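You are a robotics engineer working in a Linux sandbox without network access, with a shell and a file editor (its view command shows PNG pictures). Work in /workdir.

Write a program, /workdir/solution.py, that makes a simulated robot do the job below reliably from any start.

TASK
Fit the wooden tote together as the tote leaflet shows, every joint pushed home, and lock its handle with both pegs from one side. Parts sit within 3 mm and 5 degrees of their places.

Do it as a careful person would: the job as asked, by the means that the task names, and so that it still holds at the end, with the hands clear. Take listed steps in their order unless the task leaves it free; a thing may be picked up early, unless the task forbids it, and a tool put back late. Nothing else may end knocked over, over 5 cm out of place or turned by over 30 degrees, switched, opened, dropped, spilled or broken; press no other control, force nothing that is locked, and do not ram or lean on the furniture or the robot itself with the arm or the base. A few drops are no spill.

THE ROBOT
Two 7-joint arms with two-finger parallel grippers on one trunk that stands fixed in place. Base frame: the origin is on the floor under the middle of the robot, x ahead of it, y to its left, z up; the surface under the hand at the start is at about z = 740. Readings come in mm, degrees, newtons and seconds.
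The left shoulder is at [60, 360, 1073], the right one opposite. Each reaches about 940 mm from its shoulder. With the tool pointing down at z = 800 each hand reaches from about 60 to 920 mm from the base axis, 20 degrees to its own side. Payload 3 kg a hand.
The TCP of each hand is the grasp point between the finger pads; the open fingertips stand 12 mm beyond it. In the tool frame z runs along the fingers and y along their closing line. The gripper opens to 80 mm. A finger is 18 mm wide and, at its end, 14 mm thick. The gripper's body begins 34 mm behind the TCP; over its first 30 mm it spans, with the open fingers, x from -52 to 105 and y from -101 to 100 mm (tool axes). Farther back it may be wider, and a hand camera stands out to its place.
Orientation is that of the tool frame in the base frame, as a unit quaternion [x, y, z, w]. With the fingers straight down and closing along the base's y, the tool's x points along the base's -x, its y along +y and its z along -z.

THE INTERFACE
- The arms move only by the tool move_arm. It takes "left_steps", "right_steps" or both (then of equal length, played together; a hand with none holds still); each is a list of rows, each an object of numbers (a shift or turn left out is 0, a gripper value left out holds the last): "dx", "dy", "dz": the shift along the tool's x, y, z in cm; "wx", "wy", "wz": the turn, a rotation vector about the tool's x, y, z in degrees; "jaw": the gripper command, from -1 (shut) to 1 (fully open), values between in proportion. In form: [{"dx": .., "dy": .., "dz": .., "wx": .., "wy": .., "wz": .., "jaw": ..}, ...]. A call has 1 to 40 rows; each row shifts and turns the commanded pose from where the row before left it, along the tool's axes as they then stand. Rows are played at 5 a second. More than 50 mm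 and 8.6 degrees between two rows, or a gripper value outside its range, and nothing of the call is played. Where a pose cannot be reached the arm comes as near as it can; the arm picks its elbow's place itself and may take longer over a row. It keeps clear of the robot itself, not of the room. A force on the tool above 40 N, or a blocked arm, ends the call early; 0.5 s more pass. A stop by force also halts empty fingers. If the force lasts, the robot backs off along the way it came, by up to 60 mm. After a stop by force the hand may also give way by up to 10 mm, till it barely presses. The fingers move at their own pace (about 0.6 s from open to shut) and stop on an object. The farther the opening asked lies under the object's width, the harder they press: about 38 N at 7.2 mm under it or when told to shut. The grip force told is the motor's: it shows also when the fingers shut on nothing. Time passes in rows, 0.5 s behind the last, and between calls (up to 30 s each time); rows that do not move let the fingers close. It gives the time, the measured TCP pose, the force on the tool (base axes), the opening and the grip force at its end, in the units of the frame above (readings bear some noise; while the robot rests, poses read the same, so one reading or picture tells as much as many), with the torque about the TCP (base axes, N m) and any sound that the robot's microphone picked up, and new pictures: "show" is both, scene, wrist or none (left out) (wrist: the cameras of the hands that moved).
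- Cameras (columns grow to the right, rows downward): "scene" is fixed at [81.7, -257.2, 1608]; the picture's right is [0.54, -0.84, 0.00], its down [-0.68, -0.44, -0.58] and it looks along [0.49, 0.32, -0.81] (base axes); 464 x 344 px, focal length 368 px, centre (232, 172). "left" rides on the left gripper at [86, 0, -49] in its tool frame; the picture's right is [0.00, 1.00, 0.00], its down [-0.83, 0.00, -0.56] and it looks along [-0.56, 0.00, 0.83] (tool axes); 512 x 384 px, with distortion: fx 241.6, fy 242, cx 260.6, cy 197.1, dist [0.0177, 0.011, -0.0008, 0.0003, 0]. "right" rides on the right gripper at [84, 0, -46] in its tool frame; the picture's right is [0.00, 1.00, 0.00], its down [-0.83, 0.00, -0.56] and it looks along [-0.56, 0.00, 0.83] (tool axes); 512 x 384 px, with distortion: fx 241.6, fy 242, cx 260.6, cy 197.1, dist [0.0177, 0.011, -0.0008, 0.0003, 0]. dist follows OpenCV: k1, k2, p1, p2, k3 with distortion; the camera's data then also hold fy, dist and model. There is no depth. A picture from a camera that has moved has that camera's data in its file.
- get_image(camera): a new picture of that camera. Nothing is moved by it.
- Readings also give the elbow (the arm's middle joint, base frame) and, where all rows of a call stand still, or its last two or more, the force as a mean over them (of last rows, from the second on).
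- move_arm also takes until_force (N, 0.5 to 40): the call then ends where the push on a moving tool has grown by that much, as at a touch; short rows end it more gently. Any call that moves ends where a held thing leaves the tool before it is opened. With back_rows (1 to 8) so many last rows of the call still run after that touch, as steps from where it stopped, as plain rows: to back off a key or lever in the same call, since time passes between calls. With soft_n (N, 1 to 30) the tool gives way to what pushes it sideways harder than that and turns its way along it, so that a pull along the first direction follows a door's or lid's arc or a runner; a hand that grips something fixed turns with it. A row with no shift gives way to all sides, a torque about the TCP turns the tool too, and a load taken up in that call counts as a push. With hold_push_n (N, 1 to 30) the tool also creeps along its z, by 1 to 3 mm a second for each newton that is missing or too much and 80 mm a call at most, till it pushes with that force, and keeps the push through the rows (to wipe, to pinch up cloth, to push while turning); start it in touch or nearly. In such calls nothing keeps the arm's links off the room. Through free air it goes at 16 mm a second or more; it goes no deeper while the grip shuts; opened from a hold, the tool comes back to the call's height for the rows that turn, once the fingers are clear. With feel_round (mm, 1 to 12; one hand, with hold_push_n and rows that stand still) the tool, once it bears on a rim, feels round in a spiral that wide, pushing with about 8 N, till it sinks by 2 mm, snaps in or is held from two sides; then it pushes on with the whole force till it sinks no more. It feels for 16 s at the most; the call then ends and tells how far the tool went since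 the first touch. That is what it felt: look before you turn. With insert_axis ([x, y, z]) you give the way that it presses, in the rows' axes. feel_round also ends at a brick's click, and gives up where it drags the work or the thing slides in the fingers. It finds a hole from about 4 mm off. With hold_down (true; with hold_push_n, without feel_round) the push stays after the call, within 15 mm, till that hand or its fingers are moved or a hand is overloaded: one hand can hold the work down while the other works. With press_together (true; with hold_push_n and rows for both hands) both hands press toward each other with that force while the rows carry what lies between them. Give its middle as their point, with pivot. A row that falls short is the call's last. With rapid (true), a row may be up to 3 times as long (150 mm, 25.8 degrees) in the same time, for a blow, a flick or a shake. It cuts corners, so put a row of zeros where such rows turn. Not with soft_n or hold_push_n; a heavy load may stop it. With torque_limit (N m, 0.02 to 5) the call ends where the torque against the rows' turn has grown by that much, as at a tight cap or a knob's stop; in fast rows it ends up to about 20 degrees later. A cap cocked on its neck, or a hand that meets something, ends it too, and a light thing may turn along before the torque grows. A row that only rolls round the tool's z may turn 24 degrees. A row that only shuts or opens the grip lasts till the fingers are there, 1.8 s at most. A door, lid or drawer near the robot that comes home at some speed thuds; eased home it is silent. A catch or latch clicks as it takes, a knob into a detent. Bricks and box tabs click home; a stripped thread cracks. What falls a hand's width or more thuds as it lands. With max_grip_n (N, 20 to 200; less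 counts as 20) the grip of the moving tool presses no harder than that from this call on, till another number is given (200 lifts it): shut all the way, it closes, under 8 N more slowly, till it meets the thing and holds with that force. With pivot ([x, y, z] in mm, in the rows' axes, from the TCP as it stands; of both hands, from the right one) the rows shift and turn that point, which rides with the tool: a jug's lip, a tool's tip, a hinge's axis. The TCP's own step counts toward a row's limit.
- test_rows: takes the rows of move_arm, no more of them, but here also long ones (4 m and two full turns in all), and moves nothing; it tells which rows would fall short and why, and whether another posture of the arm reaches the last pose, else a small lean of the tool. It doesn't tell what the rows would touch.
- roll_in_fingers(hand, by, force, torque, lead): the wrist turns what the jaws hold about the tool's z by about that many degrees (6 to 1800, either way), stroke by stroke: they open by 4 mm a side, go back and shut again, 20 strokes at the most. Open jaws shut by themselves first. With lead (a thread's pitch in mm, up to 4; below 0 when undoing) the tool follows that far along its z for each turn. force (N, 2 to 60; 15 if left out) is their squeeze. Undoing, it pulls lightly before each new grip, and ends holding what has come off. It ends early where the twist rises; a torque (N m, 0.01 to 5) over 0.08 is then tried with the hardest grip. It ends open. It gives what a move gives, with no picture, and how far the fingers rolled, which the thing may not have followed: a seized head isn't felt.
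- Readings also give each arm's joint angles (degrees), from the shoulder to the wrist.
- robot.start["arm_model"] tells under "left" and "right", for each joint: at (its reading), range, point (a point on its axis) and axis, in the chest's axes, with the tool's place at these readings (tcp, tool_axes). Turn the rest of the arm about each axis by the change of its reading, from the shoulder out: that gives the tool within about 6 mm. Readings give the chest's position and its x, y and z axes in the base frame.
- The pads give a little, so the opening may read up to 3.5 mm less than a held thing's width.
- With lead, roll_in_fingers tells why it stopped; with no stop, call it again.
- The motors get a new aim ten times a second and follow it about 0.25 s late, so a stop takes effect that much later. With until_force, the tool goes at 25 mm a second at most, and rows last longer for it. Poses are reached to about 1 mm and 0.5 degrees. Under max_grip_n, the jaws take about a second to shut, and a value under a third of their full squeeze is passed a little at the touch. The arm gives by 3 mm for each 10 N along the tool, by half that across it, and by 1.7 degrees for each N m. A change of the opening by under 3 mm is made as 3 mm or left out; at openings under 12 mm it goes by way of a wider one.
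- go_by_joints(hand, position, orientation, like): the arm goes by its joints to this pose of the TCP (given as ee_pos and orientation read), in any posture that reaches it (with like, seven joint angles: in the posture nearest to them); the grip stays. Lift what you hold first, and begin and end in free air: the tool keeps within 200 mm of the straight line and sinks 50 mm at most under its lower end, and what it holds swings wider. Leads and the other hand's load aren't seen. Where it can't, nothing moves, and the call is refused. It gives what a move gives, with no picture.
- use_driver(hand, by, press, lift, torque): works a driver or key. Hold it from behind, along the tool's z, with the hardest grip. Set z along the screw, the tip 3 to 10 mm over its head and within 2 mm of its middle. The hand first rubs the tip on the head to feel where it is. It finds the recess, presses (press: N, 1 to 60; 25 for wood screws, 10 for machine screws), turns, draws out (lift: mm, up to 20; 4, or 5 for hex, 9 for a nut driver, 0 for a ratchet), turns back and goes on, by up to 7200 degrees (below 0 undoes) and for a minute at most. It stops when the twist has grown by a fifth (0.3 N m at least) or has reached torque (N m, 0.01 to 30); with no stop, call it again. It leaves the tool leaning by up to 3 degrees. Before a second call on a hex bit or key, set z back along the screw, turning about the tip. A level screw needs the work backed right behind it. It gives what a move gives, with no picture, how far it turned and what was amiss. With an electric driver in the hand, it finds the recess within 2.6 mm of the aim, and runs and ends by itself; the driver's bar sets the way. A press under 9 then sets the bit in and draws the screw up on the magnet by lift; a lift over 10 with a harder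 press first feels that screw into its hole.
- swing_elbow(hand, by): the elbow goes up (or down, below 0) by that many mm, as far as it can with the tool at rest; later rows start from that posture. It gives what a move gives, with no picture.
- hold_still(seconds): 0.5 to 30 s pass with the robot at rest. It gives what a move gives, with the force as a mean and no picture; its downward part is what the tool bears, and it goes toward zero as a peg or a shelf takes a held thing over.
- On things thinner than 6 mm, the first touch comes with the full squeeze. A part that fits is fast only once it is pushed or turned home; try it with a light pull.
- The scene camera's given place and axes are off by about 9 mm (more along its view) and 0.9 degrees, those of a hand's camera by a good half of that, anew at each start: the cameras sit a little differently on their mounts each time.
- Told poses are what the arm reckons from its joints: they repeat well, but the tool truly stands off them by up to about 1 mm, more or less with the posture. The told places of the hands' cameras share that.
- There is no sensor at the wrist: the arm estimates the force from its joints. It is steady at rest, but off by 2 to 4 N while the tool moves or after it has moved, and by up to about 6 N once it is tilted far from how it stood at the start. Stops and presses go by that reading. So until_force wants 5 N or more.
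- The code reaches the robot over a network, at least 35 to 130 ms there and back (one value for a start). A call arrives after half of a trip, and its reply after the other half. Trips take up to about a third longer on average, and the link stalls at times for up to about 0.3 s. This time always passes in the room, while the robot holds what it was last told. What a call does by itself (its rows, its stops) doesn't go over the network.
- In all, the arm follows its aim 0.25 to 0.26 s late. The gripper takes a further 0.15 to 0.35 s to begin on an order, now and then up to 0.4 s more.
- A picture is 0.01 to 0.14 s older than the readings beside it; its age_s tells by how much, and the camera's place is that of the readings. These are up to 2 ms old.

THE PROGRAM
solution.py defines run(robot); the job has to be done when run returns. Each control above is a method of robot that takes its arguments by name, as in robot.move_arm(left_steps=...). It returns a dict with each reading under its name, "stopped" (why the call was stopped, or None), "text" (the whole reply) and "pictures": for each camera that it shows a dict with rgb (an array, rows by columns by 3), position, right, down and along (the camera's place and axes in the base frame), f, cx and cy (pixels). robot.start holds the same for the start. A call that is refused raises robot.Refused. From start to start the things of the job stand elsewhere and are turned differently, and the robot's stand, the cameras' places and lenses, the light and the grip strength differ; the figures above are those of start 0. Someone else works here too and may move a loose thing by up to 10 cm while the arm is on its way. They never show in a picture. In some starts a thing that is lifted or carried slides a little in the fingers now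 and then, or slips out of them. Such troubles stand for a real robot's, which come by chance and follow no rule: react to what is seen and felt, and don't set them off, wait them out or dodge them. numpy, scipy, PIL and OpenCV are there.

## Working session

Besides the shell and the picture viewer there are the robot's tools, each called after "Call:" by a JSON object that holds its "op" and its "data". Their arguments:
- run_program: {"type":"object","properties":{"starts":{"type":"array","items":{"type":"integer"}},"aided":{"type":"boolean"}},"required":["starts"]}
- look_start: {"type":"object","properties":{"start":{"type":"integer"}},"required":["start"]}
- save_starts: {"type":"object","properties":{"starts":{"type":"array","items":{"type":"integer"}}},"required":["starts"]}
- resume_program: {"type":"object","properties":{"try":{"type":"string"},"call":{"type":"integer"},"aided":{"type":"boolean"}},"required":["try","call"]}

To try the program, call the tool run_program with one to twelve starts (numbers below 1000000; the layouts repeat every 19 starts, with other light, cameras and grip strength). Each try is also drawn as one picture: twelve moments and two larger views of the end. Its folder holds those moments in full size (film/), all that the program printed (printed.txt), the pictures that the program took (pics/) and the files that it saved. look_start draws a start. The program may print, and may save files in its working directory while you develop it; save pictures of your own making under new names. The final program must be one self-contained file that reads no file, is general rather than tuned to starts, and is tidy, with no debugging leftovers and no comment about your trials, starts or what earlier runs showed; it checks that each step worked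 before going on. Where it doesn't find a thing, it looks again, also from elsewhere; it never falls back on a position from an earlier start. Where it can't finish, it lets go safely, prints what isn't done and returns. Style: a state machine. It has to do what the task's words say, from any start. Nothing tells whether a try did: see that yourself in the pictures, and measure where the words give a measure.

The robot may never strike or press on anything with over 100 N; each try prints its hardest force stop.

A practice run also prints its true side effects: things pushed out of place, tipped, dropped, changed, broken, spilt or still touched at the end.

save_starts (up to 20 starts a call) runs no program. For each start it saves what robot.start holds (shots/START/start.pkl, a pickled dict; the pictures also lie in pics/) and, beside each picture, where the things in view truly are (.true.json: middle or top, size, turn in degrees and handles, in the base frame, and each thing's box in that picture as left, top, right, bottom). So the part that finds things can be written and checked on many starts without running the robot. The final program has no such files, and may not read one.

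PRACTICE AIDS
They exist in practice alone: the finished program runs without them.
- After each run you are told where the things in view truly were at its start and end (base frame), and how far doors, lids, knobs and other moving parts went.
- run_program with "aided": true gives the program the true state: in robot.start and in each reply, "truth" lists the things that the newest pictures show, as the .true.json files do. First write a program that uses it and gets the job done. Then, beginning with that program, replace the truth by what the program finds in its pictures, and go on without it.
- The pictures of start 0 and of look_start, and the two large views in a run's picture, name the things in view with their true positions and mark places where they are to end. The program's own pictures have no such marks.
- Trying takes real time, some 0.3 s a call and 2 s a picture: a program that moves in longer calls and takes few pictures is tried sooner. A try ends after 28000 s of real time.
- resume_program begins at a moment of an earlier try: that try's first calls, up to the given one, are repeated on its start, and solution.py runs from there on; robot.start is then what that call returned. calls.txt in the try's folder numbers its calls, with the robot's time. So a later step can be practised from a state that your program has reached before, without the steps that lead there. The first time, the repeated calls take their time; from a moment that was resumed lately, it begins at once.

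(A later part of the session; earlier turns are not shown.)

```bash
cd /workdir && sed -n 1421,1800p solution.py
```

```text
    def close_in(self, arm, target):
        if not arm.line(target, 20):
            raise Trouble("the hand was stopped as it closed in")

    def travel(self, arm, target, joints):
        self.swing_over(arm, target, joints)
        self.come_down(arm, target)

    def go(self, arm, target):
        self.travel(arm, target, self.room.posture(arm, [target])[1])

    def park(self, arm):
        if not parked(arm):
            self.go(arm, PARKED[arm.hand])

    def glance(self, arm, tool):
        """A list of the picture from that pose; it is empty if the arm can't get there."""
        try:
            self.go(arm, tool)
        except Trouble:
            return []
        return [arm.look()]

    def scan(self, sights):
        """Pictures of the table from these sights."""
        views = []
        for arm in self.arms:
            self.park(self.other(arm))
            for target, *way in sights[arm.hand]:
                views += self.glance(arm, gaze(arm, (*target, TABLE), *way))
        return views

    def peek(self, target):
        """Close pictures of a place from up to three sides."""
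        sights, views = [], []
        for arm, bearing, slope in itertools.product(self.arms, range(0, 360, 30), (52, 72)):
            tool = gaze(arm, target, 270, bearing, slope)
            if not arm.load and tool[0, 3] > 330 and self.room.hand_room(tool, 80) >= AMPLE:
                sights.append((self.room.posture(arm, [tool])[0] + RANDOM.random(), arm, tool))
        sights = [sight for sight in sights if sight[0] < COMFORT]
        while sights and len(views) < 3:
            _, arm, tool = min(sights, key=lambda sight: sight[0] + 2 * (bool(views) and sight[1] is not views[-1].arm))
            self.park(self.other(arm))
            views += self.glance(arm, tool)
            sights = [sight for sight in sights if (sight[2] @ sight[1].mount)[:3, 2] @ (tool @ arm.mount)[:3, 2] < 0.8]
        return views


def parked(arm):
    return apart(arm.aim, PARKED[arm.hand])[0] < 20


def by_the_top(start, end):
    """A way between two poses that goes sideways at the height of the higher one."""
    low, high = sorted((start, end), key=lambda pose: pose[2, 3])
    corner = shift(z=high[2, 3] - low[2, 3]) @ low
    return [corner, end] if apart(corner, high)[0] > 40 and apart(corner, low)[0] > 5 else [end]


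# ---------------------------------------------------------------- the job

SIGHTS = [      # what each camera looks at, in a first and a second round: target, distance, bearing, slope
    {"left": [((690, 200), 430, 0, 66), ((660, 500), 430, 45, 60), ((660, 60), 400, -65, 60)],
     "right": [((720, -80), 430, 0, 66), ((640, 160), 400, 70, 60), ((640, -160), 400, -35, 64)]},
    {"left": [((520, 400), 380, 10, 75), ((480, 180), 380, -40, 72), ((720, 330), 360, -15, 55)],
     "right": [((520, -180), 380, -10, 75), ((500, 60), 380, 45, 72), ((740, -40), 360, 30, 55)]},
]
PATIENCE = 10       # how many troubles the job may meet before it is given up
STIFFNESS = 2.1     # of the arm, N/mm
SEAT, HOLD = 11, 28         # N: to push a board home, and to hold the tote down
PUSH, CATCH = 7, 4.8        # N: to push a peg home, and what tells that it has caught

# how far a thing may be from where it is expected, in mm and degrees
ON_TABLE = np.array([15, 15, 0.5, 0.1, 0.1, 8])
ON_STAND = np.array([5, 5, 2, 2, 3, 4])
ADRIFT = np.array([8, 8, 8, 8, 6, 6])
NUDGED = np.array([5, 5, 1, 0.3, 0.3, 3])
IN_HAND = np.array([4, 0.5, 4, 0.1, 4, 0.3])
LID_IN_HAND = np.array([4, 0.5, 4, 0.5, 4, 3])
COCKED = np.array([4, 1.5, 4, 3, 4, 3])
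IN_JOINT = np.array([2, 2, 5, 1, 2, 1])
IN_HOLE = np.array([5, 0.5, 0.5, 0, 1, 1])

# offsets along and across a joint that are tried in turn where a part lands on an edge
ACROSS = [(0, 0), (0, 0.6), (0, -0.6), (0.4, 0), (0, 1.2), (0, -1.2), (1.2, 0), (-1.2, 0), (1.2, 0.6), (-1.2, -0.6),
          (1.2, -0.6), (-1.2, 0.6), (0, 1.8), (0, -1.8)]
ALONG = [(0, 0), (0.8, 0), (-0.8, 0), (0, 0.4), (0, -0.4), (1.6, 0), (-1.6, 0), (0.8, 0.4), (-0.8, -0.4),
         *[(side * far, 0) for far in (2.4, 3.2, 4.0, 4.8) for side in (1, -1)]]
AROUND = [(0, 0), *[radius * np.array([np.sin(angle), np.cos(angle)]) for radius, count in ((0.9, 5), (1.8, 9))
                    for angle in np.arange(count) * 4 * np.pi / count]]
PROBES = np.array([(0, 0), (-1, 0), (1, 0), (0, 1), (0, -1), (-2, 0), (2, 0),
                   (-1, 1), (1, -1), (-1, -1), (1, 1), (-3, 0), (3, 0)]) * (1.6, 1.2)
LAP = [(56, 6, ACROSS), (28, -6, ALONG)]    # first into the slots, a little to one end; then along them till the notches meet
STAGES = {      # where edges meet on the way in: distance from home, shift along the joint before it, offsets to try
    "end": [(17, 0, ACROSS)], "side": LAP, "divider": LAP, "lid": [(6, 0, AROUND)], "handle": [],
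}
FORKING = [     # the handle's way into its forks; see tipped()
    [(-3.5, -3.5, -3.5, -4, -4, 0), (-3.5, -3.5, -3.5, -4, -8, 22), (-3.5, -3.5, -3.5, 4.5, -5, 22)],
    [(-3.5, 0, -3.5, 4.5, -5, 22)], [(2.5, 0, -3.5, 4.5, -5, 22)], [(2.5, 0.3, -3.5, 4.5, 4.5, 22)], [(2.5, 1, 1, 4.5, 4.5, 22)],
    [(2, 3, 3, 4.5, 4.5, 10), (1.5, 4, 4, 5, 5, 4), (1.5, 4.2, 4.2, 7, 7, 0)], [(0, 0, 0, 7, 7, 0)], [(0, 0, 0, 12, 12, 0)]]


def tipped(lead, side, along, across1, across2, depth1, depth2, roll):
    """The handle's pose off its seat, rolled so that its lower edge on that side hangs lowest.

    The edge stands across toward that side, and depth deep, in the leading fork (1) and in the other (2).
    """
    edge = shift(0, 9 * side, -15)
    middle = shift(lead * along, side * (across1 + across2) / 2, TRAVEL["handle"] - (depth1 + depth2) / 2)
    skew = twist(np.array([0, 0, 0, 0, depth1 - depth2, side * (across1 - across2)]) * lead / 200)
    return middle @ edge @ skew @ turn(X, -side * roll) @ inv(edge)


class Job(Mover):
    """The state machine.  Each state is a method that returns the next state."""

    def __init__(self, robot):
        super().__init__(robot)
        self.start_views = [arm.view(robot.start) for arm in self.arms]
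        self.tote = self.room.things[:1]        # the floor and what is fitted on it
        self.arm, self.part = self.arms[0], None
        self.surveyed = self.seat = self.short = self.origin = self.way = self.meeting = self.goal = self.idle = None
        self.presses = self.drags = self.troubles = 0

    def run(self, state):
        while state and self.troubles < PATIENCE + 4:
            try:
                state = state()
            except (Trouble, self.arm.robot.Refused) as trouble:
                print(f"Trouble: {trouble}.")
                self.troubles += 1
                state = self.recover
        if self.loose():
            print("Not fitted: " + ", ".join(part.kind for part in self.loose()) + ".")

    def home(self):
        """Where the part in work is to go."""
        return self.tote[0].pose @ self.seat

    def loose(self):
        return [thing for kind in ORDER for thing in self.room.things if thing.kind == kind and thing not in self.tote]

    def touching(self, thing):
        """The other things that this one rests on or bears."""
        return [other for other in self.room.things if other is not thing and other.holder is None
                and clearance(thing.shape, thing.pose, [other]) < 2]

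    # ------------------------------------------------------------ finding the things

    def find(self, things, plan, arms=()):
        """Fit things that stand together where they were, or else where the views show them clearly better."""
        body, others = Body(things, ON_TABLE, footing(things[0].pose)), [thing for thing in self.room.things if thing not in things]
        fit(plan.views, [body], others, COARSE)
        polish(plan.views, body, others)
        frame, match = body.frame, body.match
        if match < 0.78:
            about = [Thing(thing.kind, shift(z=TABLE) @ seat) for thing, seat in zip(things, body.seats)]
            spots = [(score - 0.3 * (clearance(things[0].shape, place @ about[0].pose, others) < -4), place)
                     for score, place in plan.spot(about, 6)]
            spots.sort(key=lambda spot: -spot[0])
            places = [place @ shift(z=TABLE) for score, place in spots[:3] if score > spots[0][0] - 0.25]
            if arms:
                body.first = places[0]
                body.put(places[0])
                fit(plan.views, [body], others, WIDE, arms)
            if body.match < 0.78:
                polish(plan.views, best_fit(plan.views, body, places, others, len(places), WIDE), others)
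            if body.match < match + 0.1:
                body.put(frame)
                body.match = match
        return body

    def survey(self):
        """Find the kit as it is laid out, and how the cameras sit on the hands."""
        views, groups, self.start_views = self.start_views, kit(), []
        for sights in SIGHTS:
            views = views + self.scan(sights)
            for arm in self.arms:
                balance(arm, views)
            plan, bodies, self.room.things = Plan(views), [], []
            for group in groups:
                bodies.append(self.find(group, plan, () if bodies else self.arms))
                self.room.things += group
            fit(views, bodies, (), COARSE, self.arms)
            for body in bodies:
                polish(views, body, self.room.things)
            fit(views, bodies, (), FINE[2:], self.arms)
            if min(body.match for body in bodies) > 0.66:
                break
        else:
            raise Trouble("not all of the kit is found")
        self.room.measure(plan)
        self.tote, self.surveyed = self.room.things[:1], (views, self.room.copy())
        return self.arrange

    def refit(self, views, part, hands=()):
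        """Fit a loose part where it was, or a little way along its slot.  It gives the match."""
        others = [*self.room.things, *hands]
        if (level := lying(part)) is not None:
            body = best_fit(views, Body([part], ON_TABLE), [level], others)
            polish(views, body, others)
        else:
            frames = [part.pose @ shift(x) @ turn(Y, pitch) for x in range(-24, 25, 2) for pitch in (-3, 0, 3)]
            body = best_fit(views, Body([part], ADRIFT if part.holder else ON_STAND), [part.pose], others)
            if part.kind != "peg":
                better_fit(views, body, frames, others, margin=0)
        return body.match

    def search(self):
        """Look over the whole table and find every thing anew.  The tote and one of the parts that come next are needed."""
        views = []
        for sights in SIGHTS:
            views += (fresh := self.scan(sights))
            for view in fresh:
                if view.arm.load:
                    self.in_hand(view)
            plan, parts = Plan(views), sorted(self.loose(), key=lambda part: part is not self.part)
            tote = self.find(self.tote, plan)
            for stand in self.room.things:
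                if stand.shape.paint == "blue":
                    self.find([stand, *[part for part in self.touching(stand) if part in parts]], plan)
            missing = [part for part in parts if not (part.holder or self.locate(part, views))]
            if tote.match > 0.55 and all(part.kind != self.loose()[0].kind for part in missing):
                return self.choose if len(self.tote) > 1 else self.arrange
        raise Trouble(f"the {missing[0].kind if missing else 'tote'} is not found")

    def locate(self, part, views):
        """Find a loose part about where it was, or else look closely wherever its paint has turned up.  True if it is found."""
        pose, middle = part.pose, part.shape.bounds.mean(0)
        if part is not self.part and (agreement(views, part, self.room.things) > 0.55 or self.refit(views, part) > 0.7):
            return True
        jolts = [turn(X, roll) for roll in (0, 90, -90)] + [*map(twist, RANDOM.normal(size=(21, 6)) * (8, 6, 3, 0.12, 0.12, 0.08))]
        if self.refit(views, part) > 0.7 or self.try_poses(part, views, pose @ jolts):
            if self.try_poses(part, self.peek(apply(part.pose, middle)) or views, part.pose @ jolts[:8], 0.62):
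                return True
        space = self.room.box()
        for place in Cloud(views, part, self.room, space, 5).lumps(Cloud(self.surveyed[0], part, self.surveyed[1], space, 5)):
            near = self.peek(place)
            box = (place + (1.5 * part.shape.radius + 10) * np.array([[-1], [1]])).clip(*space)
            poses = Cloud(views + near, part, self.room, box, part.shape.radius / 28).poses()
            if self.try_poses(part, near if len(near) > 1 else near + views, poses, free=True):
                return True
        part.pose = pose
        return False

    def try_poses(self, part, views, poses, enough=0.7, free=False):
        """Fit the part from each of these poses; if it lies free, it can't be within another thing.  True if it fits well."""
        solids = [thing for thing in self.room.things if free and thing is not part and thing.holder is None]
        body = best_fit(views, Body([part], ADRIFT, solids=solids), poses, self.room.things, len(poses))
        if free:
            shake(views, body, self.room.things)
        part.pose = righted(part.kind, part.pose)
        return body.match > enough + 8 * free / max(body.count, 1)

    # ------------------------------------------------------------ choosing what to do next

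    def arrange(self):
        """Rehearse the job.  If some move is too cramped or too far, drag the floor to a better place first."""
        def worry(costs):
            return sum(max(cost - COMFORT, 0) for cost in costs.values())

        costs = rehearse(self.room, self.arms, np.zeros(3), ORDER)
        hard = [kind for kind in ORDER if costs[kind] > COMFORT]
        self.part, self.way, best = self.tote[0], None, (worry(costs) - 2, 0)
        for way in drag_ways(self.room, self.arms, self.part) if hard and self.drags < 3 else ():
            if best[0] == 0 and np.linalg.norm(way) > np.linalg.norm(self.way) + 1:
                break
            if worry(rehearse(self.room, self.arms, way, hard)) <= best[0]:
                costs = rehearse(self.room, self.arms, way, ORDER)
                if (rating := (worry(costs), sum(costs.values()) + np.linalg.norm(way) / 10)) < best:
                    self.way, best = way, rating
        return self.choose if self.way is None else self.drag

    def choose(self):
        """Take the next part in the leaflet's order, and plan its move."""
        if not self.loose():
            return self.finish
        kind, floor, self.presses = self.loose()[0].kind, self.tote[0].pose, 0
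        for part, seat in itertools.product(self.loose(), open_seats(self.tote, kind)):
            if part.kind == kind and part.holder is None and in_joint(kind, part.pose, floor @ seat):
                self.part, self.seat = part, seat
                return self.press
        steps = plan_step(self.room, self.arms, self.tote, kind)
        for self.part, seat, (_, *move) in sorted(steps, key=lambda step: (step[0].holder is None, slant(step[0].pose) < 10)):
            if self.part.holder and (self.room.failed[self.part.holder.grip] >= 2 or self.blocked(seat)):
                return self.set_down
            if self.blocked(seat):
                continue
            if move:
                self.arm, self.arm.grip, seat, self.short = move
                self.seat, self.meeting = inv(floor) @ seat, None
                return self.bring if self.part.holder else self.fetch
            if state := self.make_way(seat):
                return state
        self.part = steps[self.troubles % len(steps)][0]        # each gets a closer look in turn
        raise Trouble(f"there is no way to bring the {kind}")

    def blocked(self, seat):
        """Whether another loose part lies in the way to that seat."""
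        part, others = self.part, [other for other in self.loose() if other is not self.part and other.holder is None]
        return any(clearance(part.shape, short_of(part.kind, seat, distance), others) < 1 for distance in (0, 25, 50, 75))

    def make_way(self, seat):
        """The state that helps when no one grip both takes the part and puts it in: drag it, pass it on or put it down."""
        part = self.part
        for self.way in drag_ways(self.room, self.arms, part) if part.kind in ("lid", "handle") and lying(part) is not None else ():
            moved = self.room.copy()
            double = moved.things[self.room.things.index(part)]
            double.pose = shift(*self.way) @ part.pose
            if plan_move(moved, dict.fromkeys(self.arms, 0), double, seat)[0] < COMFORT - 3:
                return self.drag
        _, *relay = plan_relay(self.room, self.arms, part, [self.tote[0].pose @ free for free in open_seats(self.tote, part.kind)])
        if relay:
            self.arm, self.arm.grip, self.other(self.arm).grip, self.meeting = relay
            return self.pass_on if part.holder else self.fetch
        if part.holder:
            return self.set_down
        racked = slant(part.pose) < 25 and any(thing.shape.paint == "blue" for thing in self.touching(part))
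        ways = () if racked or self.drags >= 10 else drag_ways(self.room, self.arms, part, 220)
        self.way = max(ways, key=lambda way: elbow_room(self.room, self.arms, part, way) - np.linalg.norm(way) / 60, default=None)
        return None if self.way is None else self.drag

    def drag(self):
        """Bear on a thing with the shut fingers and slide it along the table."""
        thing, way = self.part, self.way
        self.drags += 1
        _, self.arm, tool, joints = plan_drag(self.room, self.arms, thing, way)
        arm = self.arm
        self.park(self.other(arm))
        arm.jaws(0)
        self.travel(arm, shift(z=70) @ thing.pose @ tool, joints)
        if self.refit([arm.look()], thing) < 0.6:
            raise Trouble(f"the {thing.kind} is not where it was")
        force, upright = 14 if thing.kind == "floor" else 5, lying(thing) is not None
        self.bear(arm, thing.pose @ tool, force)
        arm.line(shift(*way) @ arm.aim, 4, rest=2, until_force=force + 12)
        arm.line(shift(z=75) @ arm.aim, 15)
        frames = [shift(*share * way) @ thing.pose @ turn(Z, yaw) for share in np.arange(0, 1.11, 0.05) for yaw in range(-6, 7, 2)]
        thing.pose = shift(*way) @ thing.pose
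        if not upright:
            return self.search
        body = best_fit([arm.look()], Body([thing], ON_TABLE), frames, self.room.things)
        if body.match < 0.7:
            raise Trouble(f"the {thing.kind} did not follow the fingers")
        return self.arrange if thing.kind == "floor" else self.choose

    def bear(self, arm, touch, force):
        """Lower the fingers to where they should touch, and on till they press with that force."""
        if not (arm.line(shift(z=30) @ touch) and arm.line(shift(z=5) @ touch, 8, until_force=10)):
            raise Trouble("the fingers met something on their way down")
        idle = arm.rest()[2]
        for depth in np.arange(force / 6, force / STIFFNESS + 8, 1.5):
            arm.line(shift(z=-depth) @ touch, 4, rest=2)
            if arm.force[2] - idle > force:
                return
        raise Trouble("the fingers found nothing to bear on")

    # ------------------------------------------------------------ taking a part

    def grasp(self, arm, far, hands=()):
        """Look at the part on the way down to it, and shut the fingers on it.  False if there turns out to be no room for that."""
        part, grip = self.part, arm.grip
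        arm.jaws(grip.opening)
        way, before = grip.way(part.place(), 0, far), part.pose
        self.swing_over(arm, way[1], self.room.posture(arm, way)[1])
        views = [arm.look()]
        for distance, approach in ((far, self.come_down), (35, self.close_in)):
            approach(arm, *grip.way(part.place(), distance))
            views.append(arm.look())
            if self.refit(views, part, hands) < 0.6 or agreement(views[-1:], part, [*self.room.things, *hands]) < 0.5:
                part.pose = before
                raise Trouble(f"the {part.kind} is not where it was")
        onset, back = grip.way(part.place(), 0, far)
        if min(self.room.hand_room(onset, grip.opening, [part]), clearance(hand_shape(grip.opening), onset, hands)) < 1:
            arm.line(back)
            self.room.failed[grip] += 1
            return False
        if arm.line(onset, 10, until_force=12) or apart(arm.pose, onset)[0] < 5 and arm.line(shift(z=2) @ arm.aim):
            arm.jaws(0)
        if abs(arm.gap - grip.width) > 3:
```

```bash
cd /workdir && sed -n 1801,2177p solution.py
```

```text
            self.room.failed[grip] += 1
            raise Trouble(f"the fingers did not get round the {part.kind}")
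        return True

    def fetch(self):
        """Grip the part and lift it."""
        arm, part, grip = self.arm, self.part, self.arm.grip
        self.park(self.other(arm))
        if not self.grasp(arm, 90):
            return self.choose
        self.origin, stands = part.pose, [thing for thing in self.touching(part) if thing.kind in ("long stand", "short stand")]
        part.pose, part.holder, arm.load = inv(grip.tool), arm, part
        if stands and 1.5 < slant(self.origin) < 25 and abs(self.origin[2, 1]) < 0.1:
            arm.line(levelled(part.shape, self.origin) @ grip.tool, 2)
        low = arm.aim
        if arm.line(shift(z=40) @ low, 10) and arm.line(shift(z=90) @ low):
            view = arm.look()
            self.in_hand(view)
            if all(self.stays(stand, view) for stand in stands):
                return self.bring if self.meeting is None else self.choose
        self.check_grip()
        arm.line(low, 10, until_force=8)
        self.let_go()
        self.room.failed[grip] += 1
        raise Trouble(f"the {part.kind} did not come free")

    def stays(self, stand, view):
        """Whether a stand has stayed on the table, as far as the view tells."""
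        body = Body([copy.copy(stand)], NUDGED)
        fit([view], [body], [thing for thing in self.room.things if thing is not stand], COARSE)
        return body.match > 0.45 or body.count < 80

    def let_go(self):
        arm, part = self.arm, self.part
        arm.jaws(arm.grip.width + 8)
        part.pose, part.holder, arm.load = part.place(), None, None

    def pass_on(self):
        """Hold the part out in the air and take it over with the other hand."""
        giver, taker, part = self.arm, self.other(self.arm), self.part
        self.park(taker)
        self.go(giver, self.meeting @ inv(part.pose))
        self.check_grip()
        if self.grasp(taker, 130, [Thing("hand", giver.pose, hand_shape(round(giver.gap)))]):
            giver.jaws(giver.grip.opening)
            part.pose, part.holder, taker.load, giver.load, self.arm = inv(taker.grip.tool), taker, part, None, taker
            giver.line(giver.aim @ shift(z=-120), 15)
            self.park(giver)
            self.in_hand(taker.look())
        return self.choose

    def set_down(self):
        """Put the held part down on a free place on the table."""
        arm = self.arm = next(arm for arm in self.arms if arm.load)
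        self.part = arm.load
        self.troubles += 1
        self.park(self.other(arm))
        _, tool, joints = plan_rest(self.room, arm)
        if tool is not None:
            self.travel(arm, shift(z=30) @ tool, joints)
        arm.line(shift(z=TABLE - 4 - self.outline(arm, arm.aim)[:, 2].min()) @ arm.aim, 4, until_force=6)
        self.let_go()
        arm.line(shift(*90 * way_out(arm.aim)) @ arm.aim, 10)
        return self.carry_on()

    def check_grip(self):
        if self.arm.gap < self.arm.grip.width - 4:
            raise Trouble(f"the {self.part.kind} slipped out of the fingers")

    def in_hand(self, view):
        """Find how the part lies between the pads: it can slide and pivot on them, and is seldom cocked out of their plane.

        If it is not seen well, it is taken to lie as before.
        """
        self.check_grip()
        part, others, lid = self.part, self.room.things, self.part.kind == "lid"
        before, body = part.pose, Body([part], LID_IN_HAND if lid else IN_HAND, part.pose @ self.arm.grip.tool)
        frame, (x, _, z, _, pivot, _) = body.frame, untwist(body.frame)
        body.first = flat = twist(np.array([x, 0, z, 0, pivot, 0]))
        fit([view], [body], others, COARSE)
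        if body.match < 0.75:
            down = view.tool[2, :3] * (-1, 0, -1)
            slides = [shift(*down * slide + y * Y) @ flat @ turn(Y, pivot)
                      for slide in range(0, 26, 2) for y in (-1, 0, 1) for pivot in np.arange(-30, 31, 1.5)]
            better_fit([view], body, slides, others, 4, FINE)
        if body.match < 0.7:
            tips = [start @ turn(X, a) @ turn(Z, b)
                    for start in (frame, body.frame) for a, b in itertools.product(range(-8, 9, 2), repeat=2)]
            body.play = COCKED
            better_fit([view], body, tips, others, 6)
        if body.match < (0.42 if lid else 0.62):
            part.pose = before
        elif part.kind == "peg":
            part.pose = part.pose @ turn(X, np.degrees(np.arctan(part.pose[1, 2] / part.pose[1, 1])))

    # ------------------------------------------------------------ lining a part up

    def level_tote(self):
        """The tote as a body to be fitted, set level on the table."""
        tote = Body(self.tote, NUDGED)
        tote.first = footing(self.tote[0].pose) @ shift(z=18)
        tote.put(tote.first)
        return tote

    def sight(self, views, tote):
        """Take one more picture, and find both the held part and the tote."""
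        views.append(self.arm.look())
        self.in_hand(views[-1])
        self.find_tote(views, tote)

    def find_tote(self, views, tote):
        """Fit the tote where it was, or else as it may have been nudged."""
        before = tote.frame
        fit(views, [tote], self.room.things, COARSE)
        if tote.match < 0.75:
            nudges = [before @ shift(x, y) @ turn(Z, yaw)
                      for x, y in itertools.product(range(-10, 11, 2), repeat=2) for yaw in range(-4, 5)]
            best_fit(views[-1:], tote, [tote.frame, *nudges], self.room.things, 4)
        if tote.match < 0.58:
            raise Trouble("the tote is not where it was")

    def find_fork(self, view):
        """An end board has some play, so a peg's hole is placed by the top of its own fork."""
        seat = footing(self.home()) @ shift(z=18 + self.seat[2, 3])
        fork = Body([Thing("fork top", seat)], np.array([2, 1.5, 0.1, 0.05, 0.05, 0.3]))
        frames = [seat @ shift(x, y) for x, y in itertools.product(np.arange(-4, 4.1, 0.25), repeat=2)]
        best_fit([view], fork, frames, [Thing("peg", self.part.place())], 6, FINE[2:])
        Body(self.tote, NUDGED).put((fork.frame if fork.match > 0.6 else seat) @ inv(self.seat))

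    def tool_for(self, distance, up=0):
        """The tool's pose with the held part that far short of its seat."""
        return shift(z=up) @ short_of(self.part.kind, self.home(), distance) @ inv(self.part.pose)

    def near_side(self):
        """1 if the arm's shoulder lies on the positive side across the joint, else -1."""
        return np.sign(apply(inv(self.home()), self.arm.chain.points[0])[1])

    def overlook(self):
        """A pose above the seat from which the camera looks down on the nearer joint."""
        kind = self.part.kind
        tool = self.tool_for(TRAVEL[kind] + (-14 if kind == "peg" else 5), 50)
        aside = 65 * self.near_side() * self.home()[:3, 1] if kind == "handle" else 0
        return shift(*unit(tool[:3, 0] * (1, 1, 0)) * (40 if kind in ("side", "handle") else 0) + aside) @ tool

    def bring(self):
        """Carry the part over its joint."""
        self.park(self.other(self.arm))
        _, joints = self.room.posture(self.arm, [self.tool_for(0), self.tool_for(TRAVEL[self.part.kind], 40)])
        self.travel(self.arm, self.overlook(), joints)
        return self.align

    def align(self):
        """Bring the part square before its joint, by sight."""
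        arm, peg = self.arm, self.part.kind == "peg"
        views, tote, hover = [], self.level_tote(), TRAVEL[self.part.kind] + (8 if peg else 12)
        self.sight(views, tote)
        cost, self.short, _ = put_costs(self.room, self.part, inv(self.part.pose), arm.grip.width, self.home())[0]
        if cost > NO_WAY:
            raise Trouble(f"the {self.part.kind} has turned too far in the fingers")
        if peg:
            self.steady(inv(self.part.pose))
            self.find_fork(arm.look())
        tool = self.tool_for(hover)
        if not (arm.path([shift(z=43) @ tool, shift(z=2) @ tool @ turn(Z, 1.3)], 15) and arm.line(tool)):
            raise Trouble(f"the {self.part.kind} met something before its joint")
        for _ in range(2):
            if peg:
                self.in_hand(arm.look())
            else:
                self.sight(views, tote)
            miss = untwist(inv(arm.pose) @ self.tool_for(hover))
            if np.degrees(np.linalg.norm(miss[3:])) < 0.3:
                break
            arm.settle(arm.aim @ twist(miss))
        for distance in (6, 3):
            arm.line(shift(*self.axes() @ ((0, 0, TRAVEL[self.part.kind] + distance) - self.tip())) @ arm.aim, 8)
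        self.goal, self.idle = shift(*self.axes()[:, 2] * -self.tip()[2]) @ arm.aim @ self.part.pose, arm.rest()
        return self.pin if peg else self.insert

    def steady(self, tool):
        """Hold the tote down with the other hand, or the peg would shove it away."""
        arm, helper = self.arm, self.other(self.arm)
        _, touch, joints = plan_hold(self.room, helper, self.tote[0].pose, self.home(), stroke(arm, arm.joints, tool, self.home()))
        if touch is None:
            raise Trouble("the other hand can't hold the tote")
        helper.jaws(0)
        self.travel(helper, shift(z=40) @ touch, joints)
        self.bear(helper, touch, HOLD)

    def let_up(self):
        """Take the other hand off the tote."""
        helper = self.other(self.arm)
        if not parked(helper):
            helper.line(shift(z=40) @ helper.aim, 8)
            self.park(helper)

    # ------------------------------------------------------------ putting a part in

    def axes(self):
        return self.home()[:3, :3] @ joint_axes(self.part.kind)

    def tip(self):
        """How far the leading edge of the held part stands from home, in the joint's axes."""
        lead = LEADS[self.part.kind]
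        return (apply(self.arm.pose @ self.part.pose, lead) - apply(self.home(), lead)) @ self.axes()

    def advance(self, *stops, **options):
        """Aim the leading edge at these places in turn.  True if it got to the last one freely."""
        arm = self.arm
        arm.path([shift(*self.axes() @ stop) @ self.goal @ inv(self.part.pose) for stop in stops], 5, rest=2, **options)
        lag = self.tip()[2] - stops[-1][2] + self.resistance() / STIFFNESS
        self.check_grip()
        return not arm.stopped and lag < 2.3

    def resistance(self):
        return (self.arm.force - self.idle) @ self.axes()[:, 2]

    def shifted(self):
        """Look how far the part has moved in the fingers; it is aimed by its new place from then on."""
        part, held = self.part, self.part.pose
        self.in_hand(self.arm.look())
        moved = np.abs(apply(inv(held) @ part.pose, part.shape.bounds) - part.shape.bounds).max()
        if moved < 0.7:
            part.pose = held
        return moved

    def insert(self):
        """Lower the part into its joint.  Where it lands on an edge, lift it a little and try beside that."""
        arm, kind, aside = self.arm, self.part.kind, np.zeros(2)
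        if kind == "handle":
            seat = self.home()
            lead, side = np.sign(arm.pose[:3, 0] @ seat[:3, 0]), self.near_side()
            for way in FORKING:
                arm.path([seat @ tipped(lead, side, *stop) @ inv(seat) @ self.goal @ inv(self.part.pose) for stop in way], 4, rest=2)
            if self.shifted() > 6.5:
                raise Trouble("the handle caught on a fork")
        for catch, along, taps in STAGES[kind]:
            stops = [(*aside, catch + 4)] if catch < TRAVEL[kind] else []
            for aside in aside + (along, 0) + np.array(taps):
                if self.advance(*stops, (*aside, catch + 2), (*aside, catch - 3.7)):
                    if catch < 10 or self.advance((*aside, max(catch - 9, self.short))):
                        break
                stops = [(*aside, catch + 3)]
                self.advance(*stops)
                if catch == TRAVEL[kind]:       # it hangs free here, so any miss of its aim is the arm's own
                    self.goal = shift(*0.7 * self.axes()[:, :2] @ (aside - self.tip()[:2])) @ self.goal
                self.shifted()
            else:
                raise Trouble(f"the {kind} did not go in")
        if not self.advance((*aside, max(self.short, 2)), until_force=10) and self.tip()[2] > self.short + 6:
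            raise Trouble(f"the {kind} stuck in its joint")
        if not self.short:
            for depth in (-4, -6.5, -9):
                self.advance((*aside, depth))
                if self.resistance() > SEAT and self.tip()[2] < 1.5:
                    break
            self.advance((*aside, 0))
        return self.release

    def pin(self):
        """Push the peg through fork and handle.  If it catches early, draw it back and try beside that."""
        mouth = TRAVEL["peg"]
        for aside in PROBES:
            if (short := self.push_peg(aside)) < mouth - 28:
                self.advance((*aside, short - 1))
                return self.release
            self.advance((*aside, mouth + 5))
            self.shifted()
        raise Trouble("the peg did not go in")

    def push_peg(self, aside):
        """Push the peg on in small steps till it sticks, and sway it where it meets the handle.  It gives how far it is from home."""
        mouth, sway, sways = TRAVEL["peg"], 0, [2.5, -2.5, 4.5, -4.5]
        distance = mouth + 3
        self.advance((*aside, distance + 2), (*aside, distance))
        while distance > -16:
            if self.resistance() < (CATCH if distance > 0 else PUSH):
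                distance -= 2 if self.resistance() > 2 or not 4 < distance < mouth - 6 else 3.5
                sway *= distance > mouth - 30
            elif sways and mouth - 28 <= self.tip()[2] < mouth - 12:
                sway = sways.pop(0)
            else:
                return self.tip()[2]
            self.advance((aside[0], aside[1] + sway, distance))
        raise Trouble("the peg missed the fork")

    def release(self):
        arm = self.arm
        self.let_go()
        if self.part.kind == "peg":
            arm.line(shift(*8 * self.axes()[:, 2]) @ arm.aim, 8)
            self.let_up()
        arm.line(shift(z=70) @ arm.aim, 15)
        return self.check

    def check(self):
        """Look whether the part is home."""
        part, kind, view = self.part, self.part.kind, self.arm.look()
        self.find_tote([view], self.level_tote())
        if kind == "peg":
            self.find_fork(view)
        part.pose = self.home()
        body = Body([part], IN_HOLE if kind == "peg" else IN_JOINT)
        fit([view], [body], self.room.things, COARSE)
        if body.match < 0.75 or kind == "peg":
            frames = [short_of(kind, self.home(), distance) @ turn(Y, pivot)
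                      for distance in range(TRAVEL[kind] + 2) for pivot in ([0] if kind == "peg" else range(-12, 13, 2))]
            best_fit([view], body, frames, self.room.things, 4)
        short = shortfall(kind, part.pose, self.home())
        if body.match < 0.55:
            part.pose = self.home()
            raise Trouble(f"the {kind} is not seen in its joint")
        if short < (0.7 if kind == "peg" else 2.5) + 0.4 * self.presses:
            part.pose = self.home()
            self.tote.append(part)
            self.room.failed.clear()
            return self.choose
        if self.presses >= 5:
            raise Trouble(f"the {kind} does not go home")
        return self.press

    def press(self):
        """Push the part home with the shut fingers."""
        part, kind, seat = self.part, self.part.kind, self.home()
        self.presses += 1
        _, *press = plan_press(self.room, {self.arm: 0, self.other(self.arm): 4}, part, [seat, part.pose], pushes(kind))
        if not press:
            raise Trouble(f"there is no way to press the {kind} home")
        self.arm, tool, joints = press
        arm, start = self.arm, short_of(kind, seat, shortfall(kind, part.pose, seat) + 7) @ tool
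        self.park(self.other(arm))
        arm.jaws(0)
        self.travel(arm, shift(z=70) @ start, joints)
        if not (arm.line(shift(z=25) @ start) and arm.line(start, 8, until_force=10)):
            raise Trouble(f"the fingers met something at the {kind}")
        if kind == "peg":
            self.steady(tool)
        arm.line(short_of(kind, seat, -10) @ tool, 2 if kind == "peg" else 4, until_force=PUSH if kind == "peg" else 18)
        arm.line(short_of(kind, arm.aim @ inv(tool), 8) @ tool, 8)
        self.let_up()
        arm.line(shift(z=70) @ short_of(kind, seat, 10) @ tool, 15)
        return self.check

    # ------------------------------------------------------------ troubles and the end

    def recover(self):
        """Get the hands free of the work."""
        for arm in self.arms:
            arm.rest()
            if arm.load and arm.gap < arm.grip.width - 4:
                arm.load.pose, arm.load.holder, arm.load = self.origin, None, None
            if not (arm.load or parked(arm)) and arm.grip and 3 < arm.gap < arm.grip.opening - 3:
                arm.jaws(arm.grip.opening)
        arm, part = self.arm, self.arm.load
        self.room.failed[arm.grip] += bool(part)
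        if part and self.meeting is None and in_joint(part.kind, part.place(), self.home(), 15):
            arm.line(shift(*self.axes()[:, 2] * (TRAVEL[part.kind] + 20 - shortfall(part.kind, part.place(), self.home()))) @ arm.aim, 6)
        for arm in (self.other(self.arm), self.arm):
            if not parked(arm):
                arm.line(shift(*70 * way_out(arm.aim)) @ arm.aim, 10)
                self.park(arm)
        return self.carry_on()

    def carry_on(self):
        """After a trouble: look at everything anew, or else give up."""
        if self.troubles < PATIENCE:
            return self.search if self.surveyed else self.survey
        return self.set_down if any(arm.load for arm in self.arms) else self.finish

    def finish(self):
        for arm in self.arms:
            self.park(arm)


def run(robot):
    job = Job(robot)
    job.run(job.survey)
```

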